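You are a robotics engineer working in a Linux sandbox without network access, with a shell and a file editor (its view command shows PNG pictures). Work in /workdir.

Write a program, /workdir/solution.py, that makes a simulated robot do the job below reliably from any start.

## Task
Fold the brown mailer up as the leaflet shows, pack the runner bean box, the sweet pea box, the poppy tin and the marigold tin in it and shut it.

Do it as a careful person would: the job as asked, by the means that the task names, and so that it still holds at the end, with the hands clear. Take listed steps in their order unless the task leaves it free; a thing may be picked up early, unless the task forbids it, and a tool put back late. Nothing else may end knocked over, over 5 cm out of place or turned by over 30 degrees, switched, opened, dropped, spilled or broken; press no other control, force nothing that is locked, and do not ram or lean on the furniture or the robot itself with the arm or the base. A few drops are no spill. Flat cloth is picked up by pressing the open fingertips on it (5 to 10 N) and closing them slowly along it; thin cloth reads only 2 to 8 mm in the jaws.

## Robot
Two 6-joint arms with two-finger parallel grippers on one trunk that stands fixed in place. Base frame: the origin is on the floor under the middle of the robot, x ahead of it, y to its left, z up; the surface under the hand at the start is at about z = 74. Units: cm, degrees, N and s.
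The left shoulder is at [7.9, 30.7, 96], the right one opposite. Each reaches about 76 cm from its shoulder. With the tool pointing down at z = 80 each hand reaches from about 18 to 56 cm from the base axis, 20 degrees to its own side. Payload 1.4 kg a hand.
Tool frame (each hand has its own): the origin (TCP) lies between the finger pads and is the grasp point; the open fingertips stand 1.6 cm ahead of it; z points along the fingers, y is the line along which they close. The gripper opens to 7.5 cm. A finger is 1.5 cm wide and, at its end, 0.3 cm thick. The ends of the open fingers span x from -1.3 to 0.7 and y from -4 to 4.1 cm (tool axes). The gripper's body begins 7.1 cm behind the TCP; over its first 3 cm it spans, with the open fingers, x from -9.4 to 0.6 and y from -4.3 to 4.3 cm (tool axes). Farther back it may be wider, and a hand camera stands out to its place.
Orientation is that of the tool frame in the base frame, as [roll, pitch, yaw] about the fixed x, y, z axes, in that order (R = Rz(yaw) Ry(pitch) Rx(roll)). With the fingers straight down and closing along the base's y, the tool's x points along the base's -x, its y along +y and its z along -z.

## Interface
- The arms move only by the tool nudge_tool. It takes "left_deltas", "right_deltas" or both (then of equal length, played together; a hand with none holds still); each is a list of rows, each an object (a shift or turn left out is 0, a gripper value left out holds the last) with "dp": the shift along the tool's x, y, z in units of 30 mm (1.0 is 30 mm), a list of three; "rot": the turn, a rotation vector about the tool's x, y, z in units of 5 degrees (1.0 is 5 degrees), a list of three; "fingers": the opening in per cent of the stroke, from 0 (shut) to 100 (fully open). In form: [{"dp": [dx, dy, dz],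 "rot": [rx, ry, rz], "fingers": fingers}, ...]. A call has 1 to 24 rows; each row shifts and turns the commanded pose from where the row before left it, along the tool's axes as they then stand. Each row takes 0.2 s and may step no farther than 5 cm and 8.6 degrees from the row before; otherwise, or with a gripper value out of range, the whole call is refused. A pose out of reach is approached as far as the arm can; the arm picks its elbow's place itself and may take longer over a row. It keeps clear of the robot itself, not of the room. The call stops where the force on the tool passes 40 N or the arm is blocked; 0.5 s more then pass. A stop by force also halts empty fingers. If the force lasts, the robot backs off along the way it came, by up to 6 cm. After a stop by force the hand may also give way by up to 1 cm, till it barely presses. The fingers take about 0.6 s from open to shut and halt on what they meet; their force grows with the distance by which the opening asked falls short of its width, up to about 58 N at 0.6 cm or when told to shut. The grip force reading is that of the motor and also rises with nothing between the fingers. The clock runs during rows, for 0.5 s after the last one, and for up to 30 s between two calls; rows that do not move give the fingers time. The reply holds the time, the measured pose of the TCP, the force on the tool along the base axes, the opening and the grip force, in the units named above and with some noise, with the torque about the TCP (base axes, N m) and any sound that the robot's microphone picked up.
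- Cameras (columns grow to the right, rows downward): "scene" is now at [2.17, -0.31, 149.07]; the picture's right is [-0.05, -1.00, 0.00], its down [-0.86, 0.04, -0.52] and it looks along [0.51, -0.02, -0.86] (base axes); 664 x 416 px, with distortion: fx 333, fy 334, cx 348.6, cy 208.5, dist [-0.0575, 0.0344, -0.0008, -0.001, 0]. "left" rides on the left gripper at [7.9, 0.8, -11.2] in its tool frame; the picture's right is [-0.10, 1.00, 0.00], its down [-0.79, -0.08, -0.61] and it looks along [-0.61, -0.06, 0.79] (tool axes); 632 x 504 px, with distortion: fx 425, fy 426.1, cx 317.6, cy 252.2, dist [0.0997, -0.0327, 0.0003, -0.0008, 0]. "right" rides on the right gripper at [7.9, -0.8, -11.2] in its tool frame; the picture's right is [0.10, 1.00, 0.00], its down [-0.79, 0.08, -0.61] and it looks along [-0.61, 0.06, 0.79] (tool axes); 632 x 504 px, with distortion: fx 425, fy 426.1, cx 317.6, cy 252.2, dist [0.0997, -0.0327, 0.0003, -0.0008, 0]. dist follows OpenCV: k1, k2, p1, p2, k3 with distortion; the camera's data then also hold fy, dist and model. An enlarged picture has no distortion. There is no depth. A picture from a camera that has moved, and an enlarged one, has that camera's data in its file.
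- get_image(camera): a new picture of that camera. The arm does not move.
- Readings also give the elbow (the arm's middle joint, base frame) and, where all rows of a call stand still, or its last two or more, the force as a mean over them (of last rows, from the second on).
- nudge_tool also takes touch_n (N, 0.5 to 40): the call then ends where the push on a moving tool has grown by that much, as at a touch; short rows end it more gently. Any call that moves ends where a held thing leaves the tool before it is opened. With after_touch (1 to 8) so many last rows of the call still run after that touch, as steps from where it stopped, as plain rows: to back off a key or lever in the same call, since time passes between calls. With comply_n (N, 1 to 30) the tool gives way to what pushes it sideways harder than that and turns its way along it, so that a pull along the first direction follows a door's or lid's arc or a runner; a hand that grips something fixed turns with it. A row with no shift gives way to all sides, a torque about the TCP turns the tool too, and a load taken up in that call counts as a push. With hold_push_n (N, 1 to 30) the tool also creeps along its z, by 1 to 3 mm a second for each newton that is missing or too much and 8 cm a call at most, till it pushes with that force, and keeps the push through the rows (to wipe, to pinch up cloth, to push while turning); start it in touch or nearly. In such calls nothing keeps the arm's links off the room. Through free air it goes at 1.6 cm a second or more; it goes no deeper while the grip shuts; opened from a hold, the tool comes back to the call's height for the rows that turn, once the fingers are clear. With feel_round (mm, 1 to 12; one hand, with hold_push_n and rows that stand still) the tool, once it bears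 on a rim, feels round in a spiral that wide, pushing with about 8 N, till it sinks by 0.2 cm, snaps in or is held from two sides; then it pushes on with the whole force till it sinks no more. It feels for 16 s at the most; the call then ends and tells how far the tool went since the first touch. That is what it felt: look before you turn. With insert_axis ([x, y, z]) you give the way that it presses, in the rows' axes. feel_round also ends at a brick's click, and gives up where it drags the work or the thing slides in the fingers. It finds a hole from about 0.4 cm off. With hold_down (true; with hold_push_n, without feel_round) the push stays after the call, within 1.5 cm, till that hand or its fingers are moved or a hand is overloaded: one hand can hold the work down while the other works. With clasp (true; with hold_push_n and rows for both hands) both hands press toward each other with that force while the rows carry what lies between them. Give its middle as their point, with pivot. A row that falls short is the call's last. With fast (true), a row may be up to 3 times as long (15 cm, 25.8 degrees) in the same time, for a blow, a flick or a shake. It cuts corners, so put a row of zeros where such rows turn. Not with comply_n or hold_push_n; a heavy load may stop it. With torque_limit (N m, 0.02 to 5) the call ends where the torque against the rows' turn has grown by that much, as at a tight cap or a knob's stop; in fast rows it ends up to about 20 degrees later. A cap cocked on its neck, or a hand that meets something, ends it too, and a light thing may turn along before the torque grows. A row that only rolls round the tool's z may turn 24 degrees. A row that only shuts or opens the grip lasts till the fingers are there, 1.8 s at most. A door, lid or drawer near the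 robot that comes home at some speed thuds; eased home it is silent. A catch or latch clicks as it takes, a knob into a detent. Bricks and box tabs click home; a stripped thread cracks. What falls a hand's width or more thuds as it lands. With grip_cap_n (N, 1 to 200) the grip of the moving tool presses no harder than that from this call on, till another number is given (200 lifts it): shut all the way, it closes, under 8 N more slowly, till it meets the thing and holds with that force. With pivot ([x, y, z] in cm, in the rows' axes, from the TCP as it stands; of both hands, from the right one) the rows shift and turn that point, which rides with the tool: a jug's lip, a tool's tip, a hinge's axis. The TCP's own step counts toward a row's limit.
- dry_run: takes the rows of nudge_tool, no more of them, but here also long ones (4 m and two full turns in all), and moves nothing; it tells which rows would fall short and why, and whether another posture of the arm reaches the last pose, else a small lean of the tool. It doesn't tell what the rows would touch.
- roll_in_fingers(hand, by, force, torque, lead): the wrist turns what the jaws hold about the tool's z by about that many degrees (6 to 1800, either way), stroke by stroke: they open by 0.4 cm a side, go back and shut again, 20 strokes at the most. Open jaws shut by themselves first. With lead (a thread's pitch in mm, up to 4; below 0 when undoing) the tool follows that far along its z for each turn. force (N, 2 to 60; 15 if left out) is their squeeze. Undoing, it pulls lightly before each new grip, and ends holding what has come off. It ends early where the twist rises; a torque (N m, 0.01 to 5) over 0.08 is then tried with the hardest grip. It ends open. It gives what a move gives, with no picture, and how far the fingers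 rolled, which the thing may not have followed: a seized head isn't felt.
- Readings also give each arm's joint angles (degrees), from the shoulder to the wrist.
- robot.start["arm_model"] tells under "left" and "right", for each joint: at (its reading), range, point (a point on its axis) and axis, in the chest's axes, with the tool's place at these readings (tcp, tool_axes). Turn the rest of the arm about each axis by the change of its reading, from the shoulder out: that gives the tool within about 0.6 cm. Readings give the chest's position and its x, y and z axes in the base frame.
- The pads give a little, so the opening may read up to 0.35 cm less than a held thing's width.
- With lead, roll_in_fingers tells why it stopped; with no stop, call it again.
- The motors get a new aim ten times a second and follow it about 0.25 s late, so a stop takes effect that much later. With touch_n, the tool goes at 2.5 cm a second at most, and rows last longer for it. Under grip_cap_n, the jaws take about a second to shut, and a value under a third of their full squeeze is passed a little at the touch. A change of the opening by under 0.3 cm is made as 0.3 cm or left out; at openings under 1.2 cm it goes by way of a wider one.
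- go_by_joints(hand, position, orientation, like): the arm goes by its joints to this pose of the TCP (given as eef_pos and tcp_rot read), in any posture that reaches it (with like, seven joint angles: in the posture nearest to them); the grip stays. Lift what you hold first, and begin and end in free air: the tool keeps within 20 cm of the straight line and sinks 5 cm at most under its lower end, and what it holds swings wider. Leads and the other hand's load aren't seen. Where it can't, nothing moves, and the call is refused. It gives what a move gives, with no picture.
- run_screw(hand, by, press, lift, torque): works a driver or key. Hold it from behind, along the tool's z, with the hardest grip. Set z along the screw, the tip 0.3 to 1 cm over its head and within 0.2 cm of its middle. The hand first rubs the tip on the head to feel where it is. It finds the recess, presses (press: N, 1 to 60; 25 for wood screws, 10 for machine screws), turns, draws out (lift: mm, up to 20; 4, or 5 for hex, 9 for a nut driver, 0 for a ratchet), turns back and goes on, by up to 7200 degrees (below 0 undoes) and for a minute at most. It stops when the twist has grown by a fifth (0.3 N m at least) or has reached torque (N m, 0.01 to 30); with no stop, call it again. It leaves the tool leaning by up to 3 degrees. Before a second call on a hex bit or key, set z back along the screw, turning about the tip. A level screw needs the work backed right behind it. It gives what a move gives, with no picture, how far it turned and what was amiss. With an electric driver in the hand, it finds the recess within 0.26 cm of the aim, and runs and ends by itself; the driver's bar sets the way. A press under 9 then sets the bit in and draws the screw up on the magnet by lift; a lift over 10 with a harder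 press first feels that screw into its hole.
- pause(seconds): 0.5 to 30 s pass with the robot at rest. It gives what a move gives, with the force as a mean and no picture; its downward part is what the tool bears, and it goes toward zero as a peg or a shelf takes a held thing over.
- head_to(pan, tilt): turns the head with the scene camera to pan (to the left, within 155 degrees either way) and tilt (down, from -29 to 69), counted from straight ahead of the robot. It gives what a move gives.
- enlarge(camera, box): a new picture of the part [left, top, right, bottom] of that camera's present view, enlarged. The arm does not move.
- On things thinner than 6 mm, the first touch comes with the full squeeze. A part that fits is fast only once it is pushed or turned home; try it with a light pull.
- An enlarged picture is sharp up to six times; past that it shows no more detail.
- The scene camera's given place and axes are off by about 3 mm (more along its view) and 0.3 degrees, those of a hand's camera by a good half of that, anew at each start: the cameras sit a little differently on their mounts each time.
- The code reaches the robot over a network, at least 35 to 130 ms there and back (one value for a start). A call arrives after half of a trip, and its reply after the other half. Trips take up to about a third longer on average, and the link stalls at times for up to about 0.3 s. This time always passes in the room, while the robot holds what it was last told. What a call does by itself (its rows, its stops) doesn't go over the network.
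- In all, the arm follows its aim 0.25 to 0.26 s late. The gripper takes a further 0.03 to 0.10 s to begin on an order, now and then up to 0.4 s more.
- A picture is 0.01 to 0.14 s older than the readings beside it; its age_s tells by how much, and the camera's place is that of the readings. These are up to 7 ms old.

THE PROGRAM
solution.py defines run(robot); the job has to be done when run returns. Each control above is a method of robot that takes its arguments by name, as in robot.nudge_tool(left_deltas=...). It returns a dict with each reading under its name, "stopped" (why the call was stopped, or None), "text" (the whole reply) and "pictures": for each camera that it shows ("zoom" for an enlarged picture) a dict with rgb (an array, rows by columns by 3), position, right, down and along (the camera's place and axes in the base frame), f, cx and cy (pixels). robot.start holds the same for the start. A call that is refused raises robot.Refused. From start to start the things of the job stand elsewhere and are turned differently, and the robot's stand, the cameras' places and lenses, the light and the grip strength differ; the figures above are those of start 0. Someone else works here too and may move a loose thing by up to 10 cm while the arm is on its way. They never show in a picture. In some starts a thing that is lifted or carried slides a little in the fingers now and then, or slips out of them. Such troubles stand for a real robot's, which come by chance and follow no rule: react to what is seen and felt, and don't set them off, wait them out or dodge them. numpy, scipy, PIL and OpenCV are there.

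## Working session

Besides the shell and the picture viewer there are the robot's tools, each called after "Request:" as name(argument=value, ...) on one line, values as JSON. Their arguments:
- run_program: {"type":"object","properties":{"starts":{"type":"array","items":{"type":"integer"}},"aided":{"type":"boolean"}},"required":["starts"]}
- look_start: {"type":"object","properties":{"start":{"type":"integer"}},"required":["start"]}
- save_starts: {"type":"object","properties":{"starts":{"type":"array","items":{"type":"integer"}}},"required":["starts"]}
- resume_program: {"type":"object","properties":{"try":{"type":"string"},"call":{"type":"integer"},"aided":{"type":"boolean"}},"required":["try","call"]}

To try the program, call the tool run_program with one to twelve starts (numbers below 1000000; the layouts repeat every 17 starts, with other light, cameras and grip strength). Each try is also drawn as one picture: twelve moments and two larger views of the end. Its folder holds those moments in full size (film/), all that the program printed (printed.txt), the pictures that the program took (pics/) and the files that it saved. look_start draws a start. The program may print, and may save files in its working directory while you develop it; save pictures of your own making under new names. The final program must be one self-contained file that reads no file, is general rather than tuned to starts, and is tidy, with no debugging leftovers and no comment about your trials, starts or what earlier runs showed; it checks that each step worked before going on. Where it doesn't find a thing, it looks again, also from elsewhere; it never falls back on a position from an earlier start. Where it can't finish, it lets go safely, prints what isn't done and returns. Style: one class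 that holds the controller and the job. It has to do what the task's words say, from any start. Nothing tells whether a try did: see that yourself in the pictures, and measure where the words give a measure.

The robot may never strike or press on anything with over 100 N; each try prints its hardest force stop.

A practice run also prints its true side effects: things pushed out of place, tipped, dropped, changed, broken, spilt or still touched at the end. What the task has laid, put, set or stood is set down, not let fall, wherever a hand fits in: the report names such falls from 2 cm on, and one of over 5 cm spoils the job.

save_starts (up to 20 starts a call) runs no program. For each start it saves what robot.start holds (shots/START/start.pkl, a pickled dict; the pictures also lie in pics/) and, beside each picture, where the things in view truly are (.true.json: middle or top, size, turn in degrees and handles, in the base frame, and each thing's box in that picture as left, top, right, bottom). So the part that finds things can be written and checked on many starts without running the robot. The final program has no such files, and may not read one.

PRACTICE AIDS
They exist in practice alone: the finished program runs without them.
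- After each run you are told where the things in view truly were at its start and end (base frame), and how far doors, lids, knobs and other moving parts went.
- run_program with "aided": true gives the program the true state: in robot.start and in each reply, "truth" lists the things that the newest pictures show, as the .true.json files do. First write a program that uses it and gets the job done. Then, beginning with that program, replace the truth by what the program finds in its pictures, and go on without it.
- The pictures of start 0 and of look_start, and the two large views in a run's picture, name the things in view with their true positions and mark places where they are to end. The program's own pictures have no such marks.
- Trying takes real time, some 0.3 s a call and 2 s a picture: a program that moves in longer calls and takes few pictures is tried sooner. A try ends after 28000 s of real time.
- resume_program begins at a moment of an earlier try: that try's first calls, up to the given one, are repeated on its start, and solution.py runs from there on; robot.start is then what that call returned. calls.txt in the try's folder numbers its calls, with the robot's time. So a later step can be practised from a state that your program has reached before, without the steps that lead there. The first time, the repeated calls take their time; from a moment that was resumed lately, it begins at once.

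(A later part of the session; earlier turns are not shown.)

```bash
cd /workdir && for s in 15 16 11; do echo == $s; grep -E "LOOK|INTERR|!!|lid [0-9]|taken|pressed|down|pinched g" runs/078_start$s/log.txt | cut -c1-170 | grep -v "set down" ; done | head -170
```

```text
== 15
[164/112] pressed {lbe:-14 l:2 bw:143 fw:145 lfe:-20} l(-3.0 1.3 3.7) F(0 6 8) r(-2.9 -2.7 2.2) F(-0 -6 11) box 0.2 0.1 0.1/-1
[219/116] LOOK1 39.3 0.9/2 front:87 back:82 lfe:-7 rfe:-6 mis 0.000 | err 0.1 -0.0/0 
[242/122] LOOK2 40.1 3.0/-67 front:86 back:82 lfe:-8 rfe:-8 mis 0.000 | err -0.0 0.1/0 
[261/128] LOOK3 40.3 3.6/-90 front:85 back:82 lfe:-8 rfe:-7 mis 0.000 | err 0.1 0.0/0 
[327/142] LOOK4 40.6 3.7/-87 front:73 back:69 lfe:-8 rfe:98 rbe:94 mis 0.000 | err 0.0 0.1/1 
[396/157] LOOK5 40.7 3.8/-88 front:78 back:65 lfe:98 lbe:96 rfe:102 rbe:94 mis 0.000 | err 0.1 -0.0/0 
[449/178] !! ['stopped in row 2 (right hand): the held thing left the tool; the commanded pose is now the measured one']
[455/182] pinched gap 0.93 grip 6 o89.9 t76.7 i103.6 f87 b84 (9.5 -0.6 0.9) Fz 0 
[456/183]   down 9 gap 0.93 grip 6 o89.7 t77.4 i102.8 f87 b84 (9.5 -0.7 0.7) Fz 6 
[461/187] pinched gap 0.93 grip 6 o90.1 t78.9 i101.4 f86 b84 (9.5 -0.7 1.5) Fz -1 
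[462/188]   down 9 gap 0.93 grip 6 o90.1 t79.9 i100.4 f87 b84 (9.5 -0.9 1.3) Fz 8 CLICKCLICK
[474/193]   pressed 12 gap 0.00 grip 40 o89.6 t80.5 i98.7 f88 b88 (9.4 -0.2 5.9) Fz 13 CLICKCLICK
[475/194]   pressed 22 gap 0.00 grip 39 o89.7 t82.8 i96.5 f88 b88 (9.7 -0.6 5.4) Fz 23 CLICKCLICK
[483/199] LOOK6 40.8 3.7/-88 front:87 back:87 lfe:96 lbe:98 rfe:90 rbe:91 ro:90 mis 0.000 | err -0.1 -0.0/0 
[527/216] pinched gap 0.90 grip 10 o89.9 t71.9 i108.2 f88 b88 (-9.4 -0.1 1.8) Fz -0 
[528/217]   down 9 gap 0.93 grip 10 o89.9 t74.7 i105.5 f88 b88 (-9.5 -0.1 1.7) Fz 10 
[529/218]   down 14 gap 0.93 grip 11 o89.9 t81.0 i99.4 f89 b88 (-9.5 -0.2 1.5) Fz 14 CLICKCLICK
[541/223]   pressed 12 gap 0.00 grip 40 o89.6 t80.9 i98.3 f89 b89 (-9.9 -0.2 5.9) Fz 14 CLICKCLICK
[542/224]   pressed 22 gap 0.00 grip 40 o90.4 t82.4 i96.8 f89 b89 (-10.1 -0.7 5.4) Fz 23 CLICKCLICK
[549/227] LOOK7 40.9 3.7/-88 front:89 back:90 lfe:90 lbe:99 lo:90 lt:86 li:93 mis 0.000 | err -0.0 0.0/0 lbe:90
[587/245] LOOK8 40.9 3.7/-88 front:89 back:90 mis 0.000 | err -0.0 0.0/0 
[619/262] LOOK9 40.9 3.7/-88 front:89 back:90 mis 0.000 | err -0.0 0.0/0 
[648/277] LOOK10 40.9 3.8/-88 front:89 back:90 mis 0.000 | err -0.1 0.0/0 
[680/293] LOOK11 40.9 3.7/-88 front:89 back:90 mis 0.000 | err -0.0 0.0/0 
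[745/310] LOOK12 41.1 3.7/-88 front:89 back:90 lw:98 mis 0.000 | err 0.0 0.0/0 
[811/326] LOOK13 41.4 3.7/-88 front:89 back:90 lw:98 rw:98 mis 0.000 | err 0.1 0.1/0 
[857/339] LOOK14 41.7 3.8/-87 front:89 back:90 flap:51 lw:98 rw:102 mis 0.000 | err 0.0 0.1/-0 
[864/341] lid 10 62 {rlw:99 l:9 tf:66} l(1.4 3.5 19.2) F(1 2 4) r(1.0 6.7 3.1) F(-1 1 -0) box -0.0 -0.2 0.1/0
[866/342] lid 30 72 {llw:98 rlw:99 l:27 tf:78} l(1.3 0.1 16.5) F(2 2 3) r(1.0 6.7 3.1) F(-1 2 0) box -0.0 -0.2 0.1/0
[867/343] lid 44 80 {llw:98 rlw:99 l:43 tf:81} l(1.1 -1.8 13.7) F(0 -1 4) r(1.0 6.7 3.1) F(0 2 -0) box -0.0 -0.2 0.1/0
[868/344] lid 50 90 {llw:98 rlw:99 l:48 tf:92} l(1.1 -2.6 12.1) F(0 -4 4) r(0.9 6.6 3.2) F(0 -3 1) box -0.1 -0.1 0.1/0
[870/345] lid 54 6.0 lag 1.0 {llw:98 rlw:99 l:48 tf:116} l(1.2 -1.4 11.7) F(-0 -6 6) box 0.1 0.0 0.1/0
[870/346] lid 55 5.4 lag 0.9 {llw:98 rlw:99 l:50 tf:116} l(1.3 -1.5 11.4) F(-4 -8 4) box 0.1 0.0 0.1/0
[871/347] lid 56 4.8 lag 0.9 {llw:98 rlw:99 l:51 tf:116} l(1.2 -1.6 11.2) F(-1 -6 5) box 0.1 0.0 0.1/0
[872/348] lid 60 4.3 lag 0.7 {llw:98 rlw:99 l:56 tf:116} l(1.2 -2.0 10.3) F(-1 -6 5) box 0.1 0.0 0.1/0
[873/349] lid 65 3.9 lag 0.6 {llw:98 rlw:99 l:63 tf:116} l(1.3 -2.3 9.2) F(1 -3 3) box 0.1 0.0 0.1/0
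[874/350] lid 69 3.7 lag 0.5 {llw:98 rlw:99 l:67 tf:116} l(1.3 -2.4 8.5) F(-1 -5 4) box 0.1 0.0 0.1/0
[875/351] taken {llw:98 rlw:99 l:72 tf:102} l(1.3 -4.9 7.7) F(1 3 2) r(1.1 6.6 3.2) F(2 -7 1) box -0.0 -0.4 0.1/0
[878/352] pressed {llw:98 rlw:99 l:91 tf:88} l(0.8 -5.3 5.0) F(1 -1 17) box -0.0 -0.4 0.1/0
[892/357] LOOK15 41.2 3.8/-87 front:89 back:90 lid:91 flap:83 lw:98 rw:102 mis 0.000 | err 0.0 -0.1/-0 
== 16
[212/144] pressed {lfe:-26 lbe:-13 fw:147 bw:142 l:2} l(-3.1 1.4 3.8) F(1 6 7) r(-2.5 -3.0 2.3) F(-0 -6 9) box 0.1 -0.2 0.1/-1
[267/148] LOOK1 39.4 2.0/6 front:88 back:83 lfe:-11 rfe:-10 mis 0.000 | err 0.0 0.3/0 
[291/154] LOOK2 40.2 3.4/-66 front:88 back:81 lfe:-10 rfe:-10 mis 0.000 | err -0.3 0.1/0 
[311/160] LOOK3 40.3 3.8/-90 front:88 back:81 lfe:-11 rfe:-10 mis 0.000 | err -0.3 -0.0/0 
[378/174] LOOK4 40.5 4.0/-87 front:75 back:67 lfe:-12 rfe:100 rbe:95 mis 0.000 | err -0.3 0.1/0 
[448/189] LOOK5 40.6 4.0/-87 front:84 back:66 lfe:102 lbe:94 rfe:102 rbe:100 mis 0.000 | err -0.1 -0.0/1 
[504/213] pinched gap 0.93 grip 6 o90.0 t71.5 i108.6 f88 b84 (9.5 -0.1 1.6) Fz 0 
[505/214]   down 9 gap 0.93 grip 7 o90.0 t78.5 i101.8 f88 b84 (9.6 -0.3 1.4) Fz 6 
[506/215]   down 14 gap 0.93 grip 7 o90.1 t80.0 i100.3 f88 b87 (9.6 -0.5 0.6) Fz 10 CLICKCLICK
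[518/220]   pressed 12 gap 0.00 grip 42 o90.4 t81.5 i97.7 f88 b88 (9.6 -0.2 6.2) Fz 15 CLICKCLICK
[520/221]   pressed 22 gap 0.00 grip 42 o90.4 t82.5 i96.7 f88 b88 (10.0 -0.6 5.6) Fz 24 CLICKCLICK
[526/224] LOOK6 40.6 4.1/-87 front:88 back:86 lfe:104 lbe:94 rfe:100 rbe:96 ro:90 rt:86 ri:93 mis 0.000 | err -0.3 -0.0/-0 
[570/241] pinched gap 0.93 grip 7 o90.0 t69.6 i110.4 f88 b88 (-9.6 -0.4 1.7) Fz -1 
[572/242]   down 9 gap 0.93 grip 7 o89.9 t73.9 i106.3 f88 b88 (-9.6 -0.6 1.5) Fz 6 
[572/243]   down 14 gap 0.96 grip 8 o89.7 t80.2 i100.2 f89 b88 (-9.6 -0.8 1.1) Fz 8 CLICKCLICK
[584/248]   pressed 12 gap 0.00 grip 40 o89.7 t80.1 i99.1 f89 b89 (-9.9 -0.6 5.9) Fz 14 CLICKCLICK
[586/249]   pressed 22 gap 0.00 grip 40 o89.7 t83.3 i96.3 f89 b89 (-9.9 -1.1 5.4) Fz 23 CLICKCLICK
[592/252] LOOK7 40.9 4.2/-87 front:89 back:90 lfe:90 lbe:96 lo:90 lt:86 li:93 mis 0.000 | err -0.3 0.1/1 lbe:90
[626/270] LOOK8 40.9 4.2/-87 front:89 back:90 mis 0.000 | err -0.3 0.1/1 
[655/287] LOOK9 40.9 4.2/-87 front:89 back:90 mis 0.000 | err -0.3 0.1/1 
[686/304] LOOK10 40.9 4.2/-87 front:89 back:90 mis 0.000 | err -0.3 0.1/1 
[719/320] LOOK11 40.9 4.2/-87 front:89 back:90 mis 0.000 | err -0.3 0.1/1 
[786/337] LOOK12 41.1 4.2/-87 front:89 back:90 lw:98 mis 0.000 | err -0.2 -0.0/1 
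[852/353] LOOK13 41.0 4.3/-87 front:89 back:90 lw:98 rw:102 mis 0.000 | err -0.3 0.1/0 
[896/365] LOOK14 40.9 4.3/-87 front:89 back:90 flap:52 lw:98 rw:103 mis 0.000 | err -0.3 0.2/0 
[904/367] lid 10 62 {l:9 rlw:100 tf:66} l(1.2 3.0 19.2) F(1 2 2) r(1.0 6.7 2.9) F(-1 2 -1) box 0.3 -0.2 0.1/-0
[905/368] lid 30 72 {llw:98 l:27 rlw:100 tf:76} l(1.2 -0.3 16.4) F(2 2 2) r(1.0 6.7 2.9) F(-1 2 0) box 0.3 -0.2 0.1/-0
[906/369] lid 44 80 {llw:98 l:42 rlw:100 tf:80} l(1.0 -2.1 13.7) F(0 -2 3) r(1.0 6.7 2.9) F(0 2 -1) box 0.3 -0.2 0.1/-0
[908/370] lid 50 90 {llw:98 l:46 rlw:100 tf:88} l(0.9 -2.8 12.3) F(-0 -1 3) r(0.9 6.6 3.2) F(1 -4 0) box 0.3 0.0 0.1/-0
[909/371] lid 54 6.0 lag 1.1 {llw:98 l:39 rlw:100 tf:116} l(0.9 -1.3 11.6) F(-1 -4 3) box 0.3 0.0 0.1/-0
[910/372] lid 55 5.2 lag 1.1 {llw:98 l:39 rlw:100 tf:116} l(1.0 -1.3 11.6) F(2 -3 4) box 0.3 0.0 0.1/-0
[910/373] lid 56 4.5 lag 1.1 {llw:98 l:39 rlw:100 tf:116} l(1.0 -1.4 11.5) F(-1 -3 3) box 0.3 0.0 0.1/-0
[912/374] lid 60 3.7 lag 1.0 {llw:98 l:44 rlw:100 tf:116} l(1.1 -1.7 10.9) F(-1 -4 4) box 0.3 0.0 0.1/-0
[912/375] lid 65 3.0 lag 0.9 {llw:98 l:48 rlw:100 tf:116} l(1.1 -2.0 10.3) F(-0 -4 5) box 0.3 0.0 0.1/-0
[913/376] lid 69 3.0 lag 0.7 {llw:98 l:54 rlw:100 tf:116} l(1.1 -2.2 9.4) F(-2 -5 5) box 0.3 0.0 0.1/-0
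[915/377] taken {llw:98 l:70 rlw:100 tf:102} l(1.2 -5.2 7.8) F(1 1 4) r(1.0 6.7 3.0) F(1 -3 1) box 0.1 -0.5 0.1/-0
[918/378] pressed {llw:98 l:91 rlw:100 tf:88} l(0.5 -6.0 5.0) F(1 -2 16) box 0.1 -0.5 0.1/-0
[932/383] LOOK15 40.4 4.3/-87 front:89 back:90 lid:91 flap:83 lw:98 rw:103 mis 0.000 | err -0.2 -0.1/0 
== 11
[250/157] pressed {rbe:-18 l:2 bw:144 rfe:-7 fw:140} r(3.1 1.5 4.0) F(2 6 8) l(2.7 -3.6 1.6) F(-0 -9 12) box -0.1 0.4 0.1/1
[304/161] LOOK1 47.5 -1.3/167 front:87 back:82 rbe:-13 mis 0.000 | err -0.1 -0.3/-2 
[328/167] LOOK2 42.2 -3.1/-116 front:83 back:80 lbe:-5 rbe:-8 mis 0.000 | err 0.0 0.1/-0 
[347/173] LOOK3 40.2 -3.5/-90 front:82 back:80 lbe:-6 rbe:-7 mis 0.000 | err 0.0 0.1/-0 
[416/188] LOOK4 40.5 -3.5/-88 front:71 back:67 lbe:-7 rfe:100 rbe:92 mis 0.000 | err 0.0 -0.0/0 
[484/202] LOOK5 40.7 -3.3/-88 front:75 back:66 lfe:96 lbe:98 rfe:100 rbe:92 mis 0.000 | err 0.0 0.1/0 
[538/223] !! ['stopped in row 2 (right hand): the held thing left the tool; the commanded pose is now the measured one']
[543/227] pinched gap 0.87 grip 21 o90.3 t68.7 i111.3 f84 b85 (9.6 -0.3 1.6) Fz 0 
[544/228]   down 9 gap 0.87 grip 21 o90.2 t68.8 i111.2 f84 b85 (9.7 -0.4 1.5) Fz 10 
[546/229]   down 14 gap 0.87 grip 21 o90.3 t68.9 i111.1 f84 b85 (9.8 -0.4 1.5) Fz 16 
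[546/230]   down 19 gap 0.87 grip 21 o90.3 t70.0 i110.0 f84 b85 (9.8 -0.4 1.5) Fz 21 
[553/234] pinched gap 0.87 grip 31 o90.1 t68.5 i111.5 f84 b85 (9.5 -0.4 1.5) Fz -1 
[554/235]   down 9 gap 0.87 grip 31 o90.1 t68.5 i111.5 f84 b85 (9.7 -0.4 1.5) Fz 11 
[555/236]   down 14 gap 0.87 grip 32 o90.1 t68.6 i111.5 f84 b85 (9.8 -0.5 1.5) Fz 18 
[556/237]   down 19 gap 0.87 grip 31 o90.2 t68.6 i111.4 f84 b85 (9.8 -0.5 1.4) Fz 24 
[562/241] pinched gap 0.90 grip 6 o90.1 t68.5 i111.5 f84 b85 (9.5 -0.5 1.5) Fz -0 
[563/242]   down 9 gap 0.92 grip 8 o90.2 t70.7 i109.4 f84 b85 (9.7 -0.5 1.4) Fz 8 
[564/243]   down 14 gap 0.95 grip 8 o90.1 t79.7 i100.7 f84 b85 (9.7 -0.5 1.2) Fz 12 
[565/244]   down 19 gap 0.92 grip 8 o90.3 t79.9 i100.5 f88 b88 (9.8 -0.7 0.5) Fz 14 CLICKCLICK
[578/249]   pressed 12 gap 0.00 grip 41 o90.4 t79.8 i100.2 f88 b88 (9.6 -0.1 6.1) Fz 16 CLICKCLICK
[579/250]   pressed 22 gap 0.00 grip 41 o90.4 t82.2 i98.2 f88 b88 (10.1 -0.6 5.4) Fz 23 CLICKCLICK
[588/255] LOOK6 40.7 -3.3/-88 front:88 back:86 lfe:96 lbe:100 rfe:92 rbe:92 ro:89 rt:13 mis 0.000 | err 0.0 0.0/0 ri:98 rt:81
[626/269] !! ['stopped in row 2 (left hand): the held thing left the tool; the commanded pose is now the measured one']
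[628/270] !! ['stopped in row 1 (left hand): the held thing left the tool; the commanded pose is now the measured one']
[633/274] pinched gap 0.90 grip 8 o90.0 t69.3 i110.7 f88 b88 (-9.1 -0.6 0.7) Fz -6 
[638/278] pinched gap 0.92 grip 7 o89.9 t72.3 i107.8 f87 b87 (-9.1 -0.4 1.7) Fz 1 
[639/279]   down 9 gap 0.92 grip 7 o89.8 t73.9 i106.3 f87 b87 (-9.2 -0.5 1.5) Fz 8 
[640/280]   down 14 gap 0.95 grip 8 o89.7 t80.3 i100.1 f88 b88 (-9.3 -0.5 1.3) Fz 11 CLICKCLICK
[652/285]   pressed 12 gap 0.00 grip 45 o89.6 t80.4 i98.8 f89 b89 (-9.7 -0.4 5.9) Fz 13 CLICKCLICK
[654/286]   pressed 22 gap 0.00 grip 45 o90.4 t80.9 i98.3 f89 b89 (-10.0 -0.6 5.6) Fz 24 CLICKCLICK
[662/291] LOOK7 41.1 -3.8/-88 front:89 back:90 lfe:96 lbe:100 lo:90 lt:90 li:102 mis 0.000 | err 0.1 0.2/-0 
[694/308] LOOK8 41.1 -3.7/-88 front:89 back:90 mis 0.000 | err 0.0 0.2/-0 
[723/325] LOOK9 41.1 -3.7/-88 front:89 back:90 mis 0.000 | err 0.0 0.2/-0 
[754/342] LOOK10 41.1 -3.7/-88 front:89 back:90 mis 0.000 | err 0.0 0.2/-0 
[784/358] LOOK11 41.1 -3.7/-88 front:89 back:90 mis 0.000 | err 0.0 0.2/-0 
[851/375] LOOK12 41.4 -3.8/-89 front:89 back:90 lw:100 mis 0.000 | err 0.1 0.1/-1 ri:98
[918/392] LOOK13 41.7 -3.7/-89 front:89 back:90 lw:101 rw:100 mis 0.000 | err 0.0 0.1/-1 ri:98
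[964/405] LOOK14 42.1 -3.7/-88 front:89 back:90 flap:50 lw:100 rw:100 mis 0.000 | err 0.1 0.2/-0 ri:98
[973/408] lid 10 62 {rlw:99 l:9 tf:65} l(1.3 3.4 19.2) F(-3 -2 1) r(1.0 6.9 3.4) F(1 2 -0) box -0.1 -0.5 0.1/0
[974/409] lid 30 72 {rlw:99 l:28 tf:80 llw:98} l(1.2 -0.1 16.4) F(1 1 4) r(1.0 6.9 3.4) F(-0 2 -0) box -0.1 -0.5 0.1/0
[976/410] lid 44 80 {rlw:99 l:47 tf:81 llw:98} l(1.0 -1.9 13.3) F(2 0 3) r(1.0 6.9 3.4) F(0 2 -1) box -0.1 -0.1 0.1/0
[976/411] lid 50 90 {rlw:99 l:51 tf:89 llw:98} l(1.0 -2.7 11.9) F(0 -3 4) r(0.9 6.8 3.5) F(-0 -2 1) box -0.1 -0.1 0.1/0
[978/412] lid 54 6.0 lag 0.8 {rlw:99 l:51 tf:116 llw:98} l(1.0 -1.6 11.5) F(-2 -6 4) box -0.1 0.0 0.1/0
[979/413] lid 55 5.5 lag 0.8 {rlw:99 l:51 tf:116 llw:98} l(1.0 -1.6 11.4) F(-0 -5 4) box -0.1 0.0 0.2/0
[980/414] lid 56 5.0 lag 0.8 {rlw:99 l:52 tf:116 llw:98} l(1.0 -1.7 11.3) F(-0 -6 5) box -0.1 0.0 0.1/0
[980/415] lid 60 4.5 lag 0.7 {rlw:99 l:57 tf:116 llw:98} l(1.0 -2.0 10.4) F(-0 -6 5) box -0.1 0.0 0.1/0
[981/416] lid 65 4.2 lag 0.5 {rlw:99 l:64 tf:116 llw:98} l(1.1 -2.3 9.2) F(-0 -5 3) box 0.0 0.0 0.1/0
[982/417] lid 69 4.1 lag 0.5 {rlw:99 l:69 tf:116 llw:98} l(1.1 -2.5 8.3) F(-0 -5 4) box 0.0 0.0 0.1/0
[984/418] taken {rlw:99 l:74 tf:101 llw:98} l(1.1 -4.9 7.5) F(3 4 2) r(1.0 6.8 3.2) F(1 4 -2) box 0.0 -0.4 0.1/0
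[986/419] pressed {rlw:99 l:91 tf:88 llw:98} l(0.7 -5.1 5.0) F(1 -2 18) box 0.0 -0.4 0.1/0
[1001/424] LOOK15 41.7 -3.7/-88 front:89 back:90 lid:91 flap:86 lw:100 rw:100 mis 0.000 | err -0.0 0.0/-0 ri:98
```

```bash
cd /workdir && cat dev/e37.py; tail -70 runs/081_start17/log.txt | cut -c1-170; cat dev/evtrack.py
```

```text
@guarded
def run(robot):
    j=MailerJob.load(robot,'078_start17/ears'); h='right'
    j.log(j.angles['back'],j.angles['front'])
    j.pin_floor('left',1,22); j.st('pinned','left'); side=1
    def back(angle, press=0.0, u=8.3):
        return j.on("back", side * u, 9.4, {"back": angle}, j.tool(-62 * side, -6), 0, press, off=0.9)
    j.move({h: j.way_to(h, j.at(side * 19, 3, 7), back(0).axes, 0)}); j.st('a',*HANDS)
    for u in (16,14,12,10,8.3):
        j.move({h:[back(50,u=u)]}); j.st('u%d'%u,*HANDS)
        if u==10: cv2.imwrite('a.png',j.scene([j.at(5,3,3)],16)['rgb'][:,:,::-1])
    for k in range(3):
        j.move({h:[back(50,u=16),(j.at(19,3,7),None)]}); j.move({h:[back(50,u=16),back(50)]}); j.st('again',*HANDS)
[470/172] 66.75 70.5
[477/174] pinned {lbe:94 bw:67 rbe:94 rfe:102 fw:72 lfe:103} l(-0.6 -2.0 -0.5) F(-7 -3 32) box 0.1 0.1 0.1/-0
[481/175] a {lbe:94 bw:67 rbe:94 rfe:102 fw:72 lfe:103} l(-0.6 -2.0 -0.5) F(-6 -4 30) r(19.2 2.7 6.9) F(-1 -3 1) box 0.1 0.1 0.1/-0
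[482/176] u16 {lbe:94 bw:67 rbe:94 rfe:102 fw:72 lfe:103} l(-0.6 -2.0 -0.5) F(-5 -4 30) r(16.1 8.3 2.4) F(0 1 1) box 0.1 0.1 0.1/-0
[483/177] u14 {lbe:94 bw:67 rbe:94 rfe:102 fw:72 lfe:103} l(-0.6 -1.9 -0.5) F(-7 -4 32) r(14.1 8.6 2.6) F(-0 -3 2) box 0.1 0.1 0.1/-0
[484/178] u12 {lbe:94 bw:67 rbe:94 rfe:102 fw:72 lfe:103} l(-0.6 -2.0 -0.5) F(-6 -4 32) r(12.1 8.9 2.7) F(-1 -0 0) box 0.1 0.1 0.1/-0
[485/179] u10 {lbe:94 bw:67 rbe:94 rfe:102 fw:72 lfe:103} l(-0.6 -1.9 -0.5) F(-4 -4 32) r(10.1 8.3 2.2) F(-1 -8 3) box 0.1 0.1 0.1/-0
[486/181] u8 {lbe:94 bw:68 rbe:95 rfe:102 fw:72 lfe:103} l(-0.6 -1.9 -0.5) F(-6 -4 32) r(9.5 8.8 2.0) F(5 5 -2) box 0.1 0.2 0.1/-0
[489/183] again {lbe:94 bw:71 rbe:97 rfe:102 fw:72 lfe:103} l(-0.7 -1.9 -0.5) F(-6 -5 31) r(9.4 8.9 2.8) F(3 -4 2) box -0.0 0.2 0.1/1
[492/185] again {lbe:94 bw:76 rbe:94 rfe:102 fw:72 lfe:103} l(-0.7 -1.9 -0.5) F(-6 -4 31) r(8.3 8.8 2.5) F(1 3 -1) box 0.1 0.2 0.1/1
[495/187] again {lbe:94 bw:78 rbe:94 rfe:102 fw:72 lfe:103} l(-0.7 -1.9 -0.5) F(-6 -4 31) r(8.4 8.7 3.2) F(-1 -3 0) box 0.1 0.2 0.1/1
exec(open('/workdir/dev/sim.py').read())
import os; EO=eval(os.environ['EO'])
import time, multiprocessing as mp
ab=lambda k: ''.join(w[0] for w in k.split()) if ' ' in k else k
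def one(f):
    d=pickle.load(open(f,'rb'))
    if 'angles' not in d: return None
    j=job(40,0,-90); j.top,j.leaflet,j.locked=d['top'],d['leaflet'],d['locked']
    G=[State(*g) for g in d['guesses']]
    if j.locked: G=[g._replace(angles={**g.angles,'front':89,'back':90}) for g in G]
    j.origin,j.axes,j.angles=G[0]; j.seen=G[1]; j.park=lambda:None; j.scene=lambda *a:d['pic']; j.dev_look=lambda *a:None
    outs=[{k:v for k,v in g.angles.items() if v!=G[0].angles[k]} for g in G[2:6] if np.allclose(g.origin,G[0].origin)]
    t=time.time()
    try: j.look(*outs)
    except Unfinished: return f,None
    m=d['truth']; e=j.axes.T@(j.origin-m['centre'])
    return f,(e[:2],wrap(turn_of(j.axes)[2]-m['yaw']),{k:(j.angles[k],a) for k,a in d['angles'].items()},time.time()-t)
F=sorted(sum((glob.glob('/workdir/runs/'+g+'/view*.pkl') for g in sys.argv[1:]),[]))
with mp.Pool(2) as p: R=[r for r in p.map(one,F) if r]
bad=0; E=[]
for f,r in R:
    if r is None: print(f[14:],'LOST'); continue
    s=' '.join('%s %.0f/%.0f'%(ab(k),a,b) for k,(a,b) in r[2].items() if abs(a-b)>9)
    E+=[min(abs(a-b),20) for a,b in r[2].values()]
    if s or np.abs(r[0]).max()>.7 or abs(r[1])>2: print(f[14:-4].replace('_start','/').replace('view',''),r[0].round(1),round(r[1]),s); bad+=1
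print(len(R),'bad',bad,'mean',np.mean(E),'t',np.mean([r[3] for f,r in R if r]))
```

```bash
cd /workdir; cat dev/e36.py; cut -c1-150 runs/080_start17/log.txt | tail -70
```

```text
@guarded
def run(robot):
    j=MailerJob.load(robot,'074_start24/pack'); j.angles.update(locked_side('left')); j.seen=j.state()
    chain(j,after='pack')
[553/173] 2.3 0 {} gap 2.34 grip 2 o89.9 t80.0 i84.0 f87 b85 (9.0 -0.4 1.6) Fz -6 
[554/174] 0 0 {} gap 0.84 grip 58 o90.1 t69.0 i111.1 f87 b85 (9.6 -0.4 1.7) Fz -4 
[556/175] 1.4 0 {} gap 1.39 grip 7 o90.5 t69.7 i104.0 f87 b85 (9.4 -0.4 1.8) Fz -2 
[556/176] !! ['stopped in row 1 (left hand): the force on the tool passed its limit at 40 N (the readings are from after the ']
[556/176] 0.9 0 {} gap 0.87 grip 29 o90.2 t69.1 i110.9 f86 b85 (9.9 -0.3 1.8) Fz 3 
[558/177] 1.4 0 {} gap 1.39 grip 1 o89.6 t69.8 i106.0 f86 b85 (9.5 -0.4 1.9) Fz -1 
[559/178] 0.85 0 {} gap 0.91 grip 8 o90.2 t69.3 i110.7 f86 b85 (9.6 -0.4 1.9) Fz -0 
[565/179] 1.4 0 {} gap 1.44 grip 2 o89.5 t71.0 i102.5 f86 b85 (9.3 -0.4 1.9) Fz 0 
[566/180] 0.8 0 {} gap 0.87 grip 23 o90.0 t69.1 i111.0 f86 b85 (9.4 -0.4 1.9) Fz -0 
[567/181] 1.4 0 {} gap 1.41 grip 2 o89.4 t70.5 i103.5 f86 b84 (9.2 -0.4 1.9) Fz -2 
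[568/182] 0.75 0 {} gap 0.87 grip 27 o90.0 t68.5 i111.5 f86 b84 (9.2 -0.4 2.0) Fz 0 
[569/183] 1.4 0 {} gap 1.39 grip 1 o89.5 t69.6 i104.4 f86 b84 (9.1 -0.4 1.9) Fz -1 
[570/184] 0.7 0 {} gap 0.87 grip 30 o90.0 t69.3 i110.8 f86 b84 (9.1 -0.4 2.0) Fz -0 
[572/185] 1.4 0 {} gap 1.39 grip 1 o89.5 t69.7 i104.1 f86 b84 (8.9 -0.4 2.0) Fz -0 
[573/186] 0.6 0 {} gap 0.87 grip 29 o90.0 t69.5 i110.5 f86 b84 (8.9 -0.4 2.1) Fz -0 
[574/187] 1.4 0 {} gap 1.41 grip 2 o89.4 t69.9 i103.7 f86 b84 (8.8 -0.4 2.1) Fz -0 
[576/188] 0.9 0 {} gap 0.89 grip 15 o90.0 t67.9 i112.1 f86 b84 (8.7 -0.3 2.1) Fz -2 
[577/189] !! ['stopped in row 4 (right hand): the held thing left the tool; the commanded pose is now the measured one']
[579/190] 0.9 10 {} gap 0.99 grip 8 o89.9 t69.4 i109.4 f86 b83 (8.8 -0.7 1.6) Fz 8 
[580/191] 0.9 16 {} gap 1.01 grip 9 o89.9 t69.4 i109.4 f86 b83 (8.8 -0.8 1.5) Fz 13 
[581/192] 0.9 22 {} gap 1.04 grip 12 o89.9 t69.4 i109.5 f86 b83 (9.0 -0.8 0.9) Fz 16 
[583/193] 1.4 0 {} gap 1.35 grip 0 o89.6 t76.1 i102.9 f86 b83 (8.4 -0.1 2.2) Fz -0 
[584/194] 0.8 0 {} gap 0.93 grip 12 o89.7 t76.5 i103.7 f86 b83 (8.4 -0.1 2.2) Fz -0 
[586/195] 0.8 10 {} gap 0.93 grip 12 o89.7 t77.3 i103.0 f86 b83 (8.5 -0.2 2.2) Fz 11 
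[587/196] 0.8 16 {} gap 0.93 grip 12 o89.6 t80.6 i99.7 f86 b83 (8.6 -0.2 2.1) Fz 16 CLICKCLICK
[588/197] 0.8 22 {} gap 0.89 grip 31 o89.6 t80.7 i99.7 f86 b86 (8.6 -0.3 1.7) Fz 22 CLICKCLICK
```

```bash
cd /workdir && ls runs/080_start17 runs/079_start17; cut -c1-150 runs/079_start17/log.txt | tail -50; cut -c1-150 runs/080_start17/log.txt | head -20; grep -n -E "CHECK|LOOK|INTERR" runs/078_start17/log.txt | cut -c1-160; ls -t dev | head
```

```text
runs/079_start17:
calls.txt
end.png
film
film.png
log.txt
pics
printed.txt
solution.py

runs/080_start17:
calls.txt
end.png
film
film.png
log.txt
pics
printed.txt
solution.py
stops.txt
[553/173] 0 x3 {'grip_cap_n': 200} 1.4s None gap 0.84 grip 58 o90.3 t69.5 i110.6 f87 b85 (9.8 -0.2 0.8) Fz 5 
[554/174] 0 x3 {'grip_cap_n': 4} 1.2s None gap 0.91 grip 7 o90.4 t69.8 i110.2 f87 b85 (9.8 -0.2 0.8) Fz 4 
[556/175] 0 x3 {'grip_cap_n': 10} 1.3s None gap 0.91 grip 7 o90.4 t69.9 i110.1 f87 b85 (9.8 -0.2 0.8) Fz 4 
[558/176] 0 x12 {'grip_cap_n': 4} 3.0s None gap 0.91 grip 7 o90.4 t70.0 i110.1 f87 b85 (9.8 -0.2 0.8) Fz 5 
[559/177] 0 x1 {'grip_cap_n': 4} 0.8s None gap 0.91 grip 7 o90.4 t70.0 i110.1 f87 b85 (9.8 -0.2 0.8) Fz 5 
[560/178] 1.2 x3 {} 1.2s None gap 1.29 grip 4 o90.3 t68.7 i107.4 f87 b85 (9.6 -0.3 0.8) Fz 3 
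[562/179] 0 x3 {'grip_cap_n': 10} 1.6s None gap 1.03 grip 6 o90.4 t68.5 i110.3 f87 b85 (9.7 -0.2 0.7) Fz 5 
[563/180] 0 x3 {'grip_cap_n': 200} 1.2s None gap 0.86 grip 58 o90.4 t69.0 i111.0 f87 b85 (9.8 -0.3 0.7) Fz 5 
[565/181] 0.9 x3 {} 1.8s None gap 0.86 grip 58 o90.4 t69.0 i111.1 f87 b85 (9.8 -0.4 0.7) Fz 4 
[566/182] 0.9 x3 {} 1.2s None gap 0.86 grip 58 o90.4 t69.0 i111.1 f87 b85 (9.8 -0.4 0.7) Fz 4 
[568/183] 0 x3 {'grip_cap_n': 200} 1.2s None gap 0.86 grip 58 o90.4 t69.0 i111.1 f87 b85 (9.8 -0.4 0.7) Fz 4 
[569/184] 0.8 x3 {} 1.2s None gap 0.86 grip 58 o90.4 t69.0 i111.1 f87 b85 (9.8 -0.4 0.7) Fz 4 
[570/185] 0.8 x3 {} 1.4s None gap 0.86 grip 58 o90.4 t69.0 i111.1 f87 b85 (9.8 -0.4 0.7) Fz 4 
[571/186] 0 x3 {'grip_cap_n': 200} 1.2s None gap 0.86 grip 58 o90.4 t69.0 i111.1 f87 b85 (9.8 -0.4 0.7) Fz 4 
[572/187] 1.0 x3 {} 1.2s None gap 1.04 grip 6 o90.4 t68.5 i110.1 f87 b85 (9.7 -0.6 0.6) Fz 4 
[574/188] 1.0 x3 {} 1.2s None gap 1.04 grip 6 o90.4 t68.5 i110.1 f87 b85 (9.7 -0.6 0.6) Fz 3 
[575/189] 0 x3 {'grip_cap_n': 12} 1.5s None gap 0.87 grip 23 o90.3 t69.5 i110.6 f87 b85 (9.7 -0.5 0.5) Fz 5 
[576/190] 0 x3 {'grip_cap_n': 200} 1.2s None gap 0.87 grip 22 o90.3 t69.5 i110.6 f87 b85 (9.7 -0.5 0.5) Fz 4 
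[577/191] 0 x1 {'grip_cap_n': 4} 0.8s None gap 0.87 grip 23 o90.3 t69.5 i110.6 f87 b85 (9.7 -0.5 0.5) Fz 4 
[578/192] 0 x3 {'grip_cap_n': 200} 1.2s None gap 0.87 grip 22 o90.3 t69.5 i110.6 f87 b85 (9.7 -0.5 0.5) Fz 3 
[579/193] 0 x1 {'grip_cap_n': 10} 0.8s None gap 0.87 grip 23 o90.3 t69.5 i110.5 f87 b85 (9.7 -0.5 0.5) Fz 4 
[581/194] 1.5 x3 {} 1.5s None gap 1.52 grip 2 o89.8 t70.0 i104.1 f87 b85 (9.4 -0.6 0.5) Fz 3 
[582/195] 0 x3 {'grip_cap_n': 16} 1.8s None gap 0.87 grip 34 o90.3 t71.6 i108.5 f87 b85 (9.7 -0.6 0.6) Fz 4 
[584/196] 1.5 x3 {} 1.4s None gap 1.48 grip 1 o90.3 t72.5 i106.5 f87 b85 (9.5 -0.7 0.6) Fz 2 
[586/197] 0 x3 {'grip_cap_n': 25} 1.8s None gap 0.87 grip 32 o90.4 t74.0 i106.3 f87 b85 (9.7 -0.7 0.5) Fz 4 
[587/198] 0 x3 {'grip_cap_n': 5} 1.3s None gap 0.87 grip 32 o90.4 t74.0 i106.3 f87 b85 (9.7 -0.7 0.5) Fz 4 
[553/173] 2.3 0 {} gap 2.34 grip 2 o89.9 t80.0 i84.0 f87 b85 (9.0 -0.4 1.6) Fz -6 
[554/174] 0 0 {} gap 0.84 grip 58 o90.1 t69.0 i111.1 f87 b85 (9.6 -0.4 1.7) Fz -4 
[556/175] 1.4 0 {} gap 1.39 grip 7 o90.5 t69.7 i104.0 f87 b85 (9.4 -0.4 1.8) Fz -2 
[556/176] !! ['stopped in row 1 (left hand): the force on the tool passed its limit at 40 N (the readings are from after the ']
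[556/176] 0.9 0 {} gap 0.87 grip 29 o90.2 t69.1 i110.9 f86 b85 (9.9 -0.3 1.8) Fz 3 
[558/177] 1.4 0 {} gap 1.39 grip 1 o89.6 t69.8 i106.0 f86 b85 (9.5 -0.4 1.9) Fz -1 
[559/178] 0.85 0 {} gap 0.91 grip 8 o90.2 t69.3 i110.7 f86 b85 (9.6 -0.4 1.9) Fz -0 
[565/179] 1.4 0 {} gap 1.44 grip 2 o89.5 t71.0 i102.5 f86 b85 (9.3 -0.4 1.9) Fz 0 
[566/180] 0.8 0 {} gap 0.87 grip 23 o90.0 t69.1 i111.0 f86 b85 (9.4 -0.4 1.9) Fz -0 
[567/181] 1.4 0 {} gap 1.41 grip 2 o89.4 t70.5 i103.5 f86 b84 (9.2 -0.4 1.9) Fz -2 
[568/182] 0.75 0 {} gap 0.87 grip 27 o90.0 t68.5 i111.5 f86 b84 (9.2 -0.4 2.0) Fz 0 
[569/183] 1.4 0 {} gap 1.39 grip 1 o89.5 t69.6 i104.4 f86 b84 (9.1 -0.4 1.9) Fz -1 
[570/184] 0.7 0 {} gap 0.87 grip 30 o90.0 t69.3 i110.8 f86 b84 (9.1 -0.4 2.0) Fz -0 
[572/185] 1.4 0 {} gap 1.39 grip 1 o89.5 t69.7 i104.1 f86 b84 (8.9 -0.4 2.0) Fz -0 
[573/186] 0.6 0 {} gap 0.87 grip 29 o90.0 t69.5 i110.5 f86 b84 (8.9 -0.4 2.1) Fz -0 
[574/187] 1.4 0 {} gap 1.41 grip 2 o89.4 t69.9 i103.7 f86 b84 (8.8 -0.4 2.1) Fz -0 
[576/188] 0.9 0 {} gap 0.89 grip 15 o90.0 t67.9 i112.1 f86 b84 (8.7 -0.3 2.1) Fz -2 
[577/189] !! ['stopped in row 4 (right hand): the held thing left the tool; the commanded pose is now the measured one']
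[579/190] 0.9 10 {} gap 0.99 grip 8 o89.9 t69.4 i109.4 f86 b83 (8.8 -0.7 1.6) Fz 8 
[580/191] 0.9 16 {} gap 1.01 grip 9 o89.9 t69.4 i109.4 f86 b83 (8.8 -0.8 1.5) Fz 13 
3:[54/44] CHECKPOINT prep 078_start17 call 44
16:[123/90] CHECKPOINT clear 078_start17 call 90
25:[249/121] LOOK1 39.9 -5.7/-2 front:89 back:83 lfe:-8 lbe:-6 rfe:-8 mis 0.000 | err -0.1 -0.1/0 
27:[272/127] LOOK2 39.7 -2.3/-79 front:88 back:83 lfe:-9 lbe:-8 rfe:-9 rbe:-6 mis 0.000 | err -0.1 -0.2/0 
29:[291/133] LOOK3 39.9 -1.4/-90 front:87 back:81 lfe:-11 lbe:-6 rfe:-9 rbe:-8 mis 0.000 | err -0.1 -0.2/0 
30:[291/133] CHECKPOINT walls 078_start17 call 133
36:[359/148] LOOK4 40.2 -1.4/-88 front:72 back:80 lfe:-10 lbe:-6 rfe:104 rbe:22 mis 0.000 | err -0.0 -0.2/0 
40:[402/158] LOOK5 40.3 -1.5/-88 front:72 back:68 lfe:-10 lbe:-6 rfe:104 rbe:95 mis 0.000 | err -0.1 -0.2/0 
46:[470/172] LOOK6 40.8 -1.2/-90 front:70 back:67 lfe:99 lbe:95 rfe:105 rbe:94 mis 0.000 | err -0.1 -0.1/0 
47:[470/172] CHECKPOINT ears 078_start17 call 172
49:[487/176] INTERRUPTED a move was cut short
50:[495/181] LOOK7 40.8 -1.3/-89 front:70 back:85 lfe:104 lbe:93 rfe:106 rbe:93 mis 0.000 | err -0.0 -0.2/-0 
72:[592/231] LOOK8 40.8 -1.6/-89 front:86 back:84 lfe:104 lbe:92 rfe:90 rbe:90 ro:51 rt:85 ri:26 mis 0.000 | err -0.1 -0.2/-0 ri:65 rt:51
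79:[622/242] INTERRUPTED the side wall is not between the fingers
80:[632/246] LOOK9 40.8 -1.1/-90 front:84 back:86 lfe:104 lbe:93 rfe:88 rbe:89 ro:48 rt:84 ri:12 mis 0.000 | err -0.1 -0.1/0 ri:67 rt:29
87:[661/257] INTERRUPTED the side wall is not between the fingers
88:[669/260] LOOK10 40.7 -0.3/-90 front:85 back:85 lfe:105 lbe:93 rfe:83 rbe:87 ro:48 rt:51 ri:46 mis 0.000 | err -0.0 -0.2/-0 ri:73 rt:22 rfe:90
95:[696/271] INTERRUPTED the side wall is not between the fingers
96:[704/274] LOOK11 40.5 1.2/-92 front:85 back:85 lfe:105 lbe:94 rfe:86 rbe:90 ro:48 rt:46 ri:47 mis 0.000 | err -0.0 -0.2/-0 ri:76 rt:15
showt.py
e37.py
b.sh
e36.py
sim.py
evtrack.py
showv.py
e35.py
x1.py
e34.py
```

```bash
cd /workdir && tail -22 runs/080_start17/solution.py; sed -n 50,72p runs/078_start17/log.txt | cut -c1-170
```

```text
            open('log.txt','a').write(traceback.format_exc()); print('FAILED',repr(e))
        cv2.imwrite('end.png',robot.enlarge(camera='scene',box=[170,60,520,330])['pictures']['zoom']['rgb'][:,:,::-1])
    return run
def chain(j,after=None,until=None):
    S=dict(zip(STAGES,j.steps().values()))
    for n in STAGES[STAGES.index(after)+1 if after else 0:STAGES.index(until)+1 if until else None]:
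        S[n](); j.save(n)
@guarded
def run(robot):
    j=MailerJob.load(robot,'078_start17/ears'); j.reply=robot.start; j.note(robot.start); j.origin=vec(40.8,-1.3,74); j.axes=turn(Z,-89); h='right'
    for k in HANDS: j.command[k]=j.reading(k); j.aim[k]=Waypoint(*j.tip(k))
    j.aim[h]=j.aim[h]._replace(push=-4*Z); j.command[h]=j.order_for(h,*j.aim[h][:2],-4*Z,j.joints(h))[0]
    P=Waypoint(j.at(9.6,0,2.4),j.tool(0,22),0,-2*j.axes[:,0])
    def f(g,down=0,**o):
        j.move({h:[P._replace(opening=g,push=P.push-down*Z)]*(2 if not down else 1)},**o); j.sl('%s %d %s'%(g,down,o),h)
    f(2.3); f(0)
    for g in (.9,.85,.8,.75,.7,.6):
        f(1.4); f(g)
    for g in (.9,.8,.7):
        f(1.4); f(g)
        for d in (10,16,22): f(g,d)
        if j.clicks>=2: break
[495/181] LOOK7 40.8 -1.3/-89 front:70 back:85 lfe:104 lbe:93 rfe:106 rbe:93 mis 0.000 | err -0.0 -0.2/-0 
[523/190] square {lbe:94 bw:85 rbe:94 rfe:102 fw:88 lfe:103} box 0.1 0.1 0.1/-1
[533/194] lift 8 lag -0.20 {lbe:94 bw:85 rbe:94 riw:34 rwt:15 rfe:102 fw:88 lfe:103} r(18.5 -0.2 4.7) F(7 -0 4) box 0.1 0.1 0.1/-1
[538/196] ramp {lbe:94 bw:85 rbe:94 riw:12 rfe:102 fw:88 lfe:103} r(23.8 -0.0 1.0) F(-0 -2 2) box 0.1 0.1 0.1/-1
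[544/198] up {lbe:94 bw:85 rbe:96 riw:26 rwt:13 row:91 rfe:102 fw:88 lfe:103} r(11.7 -0.4 7.0) F(2 3 -1) box 0.1 0.1 0.1/-1
[546/199] over {lbe:94 bw:85 rbe:94 riw:33 rwt:86 row:91 rfe:102 fw:88 lfe:103} r(9.9 -0.0 3.8) F(-1 2 2) box 0.1 0.1 0.1/-1
[547/200] gap 4.6 gap 4.39 grip 2 o90.5 t97.0 i35.9 f88 b86 (7.8 -0.1 2.9) Fz 3 
[548/201] gap 3.2 gap 3.00 grip 2 o90.5 t98.2 i55.9 f88 b86 (8.5 0.0 1.9) Fz 4 
[550/202] !! ['stopped in row 2 (right hand): the held thing left the tool; the commanded pose is now the measured one']
[552/203] gap 2.3 gap 2.32 grip 2 o90.2 t80.1 i85.8 f87 b85 (9.1 -0.2 0.9) Fz 4 
[556/206] pinched gap 0.86 grip 43 o90.3 t69.1 i111.0 f87 b85 (9.8 -0.2 0.9) Fz -5 
[557/207]   down 9 gap 0.86 grip 43 o90.3 t69.0 i111.0 f87 b85 (9.9 -0.3 0.9) Fz 6 
[558/208]   down 14 gap 0.86 grip 43 o90.2 t69.0 i111.0 f87 b85 (9.9 -0.3 0.9) Fz 12 
[559/209]   down 19 gap 0.86 grip 43 o90.2 t69.1 i111.0 f87 b85 (10.0 -0.3 0.9) Fz 18 
[566/213] pinched gap 0.86 grip 36 o90.3 t68.7 i111.3 f86 b85 (9.7 -0.5 1.5) Fz 0 
[567/214]   down 9 gap 0.86 grip 37 o90.3 t68.7 i111.3 f86 b85 (9.8 -0.6 1.5) Fz 10 
[568/215]   down 14 gap 0.86 grip 36 o90.3 t68.7 i111.3 f86 b85 (9.9 -0.6 1.5) Fz 16 
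[569/216]   down 19 gap 0.86 grip 36 o90.3 t68.8 i111.3 f86 b85 (10.0 -0.7 1.5) Fz 22 
[576/220] pinched gap 0.87 grip 28 o90.3 t68.8 i111.2 f86 b85 (9.7 -0.6 1.5) Fz 0 
[577/221]   down 9 gap 0.87 grip 27 o90.3 t68.8 i111.2 f86 b85 (9.8 -0.6 1.5) Fz 9 
[578/222]   down 14 gap 0.87 grip 28 o90.3 t68.9 i111.1 f86 b85 (9.9 -0.7 1.5) Fz 17 
[579/223]   down 19 gap 0.87 grip 27 o90.3 t69.0 i111.0 f86 b85 (9.9 -0.7 1.5) Fz 22 
[592/231] LOOK8 40.8 -1.6/-89 front:86 back:84 lfe:104 lbe:92 rfe:90 rbe:90 ro:51 rt:85 ri:26 mis 0.000 | err -0.1 -0.2/-0 ri:65 rt:51
```

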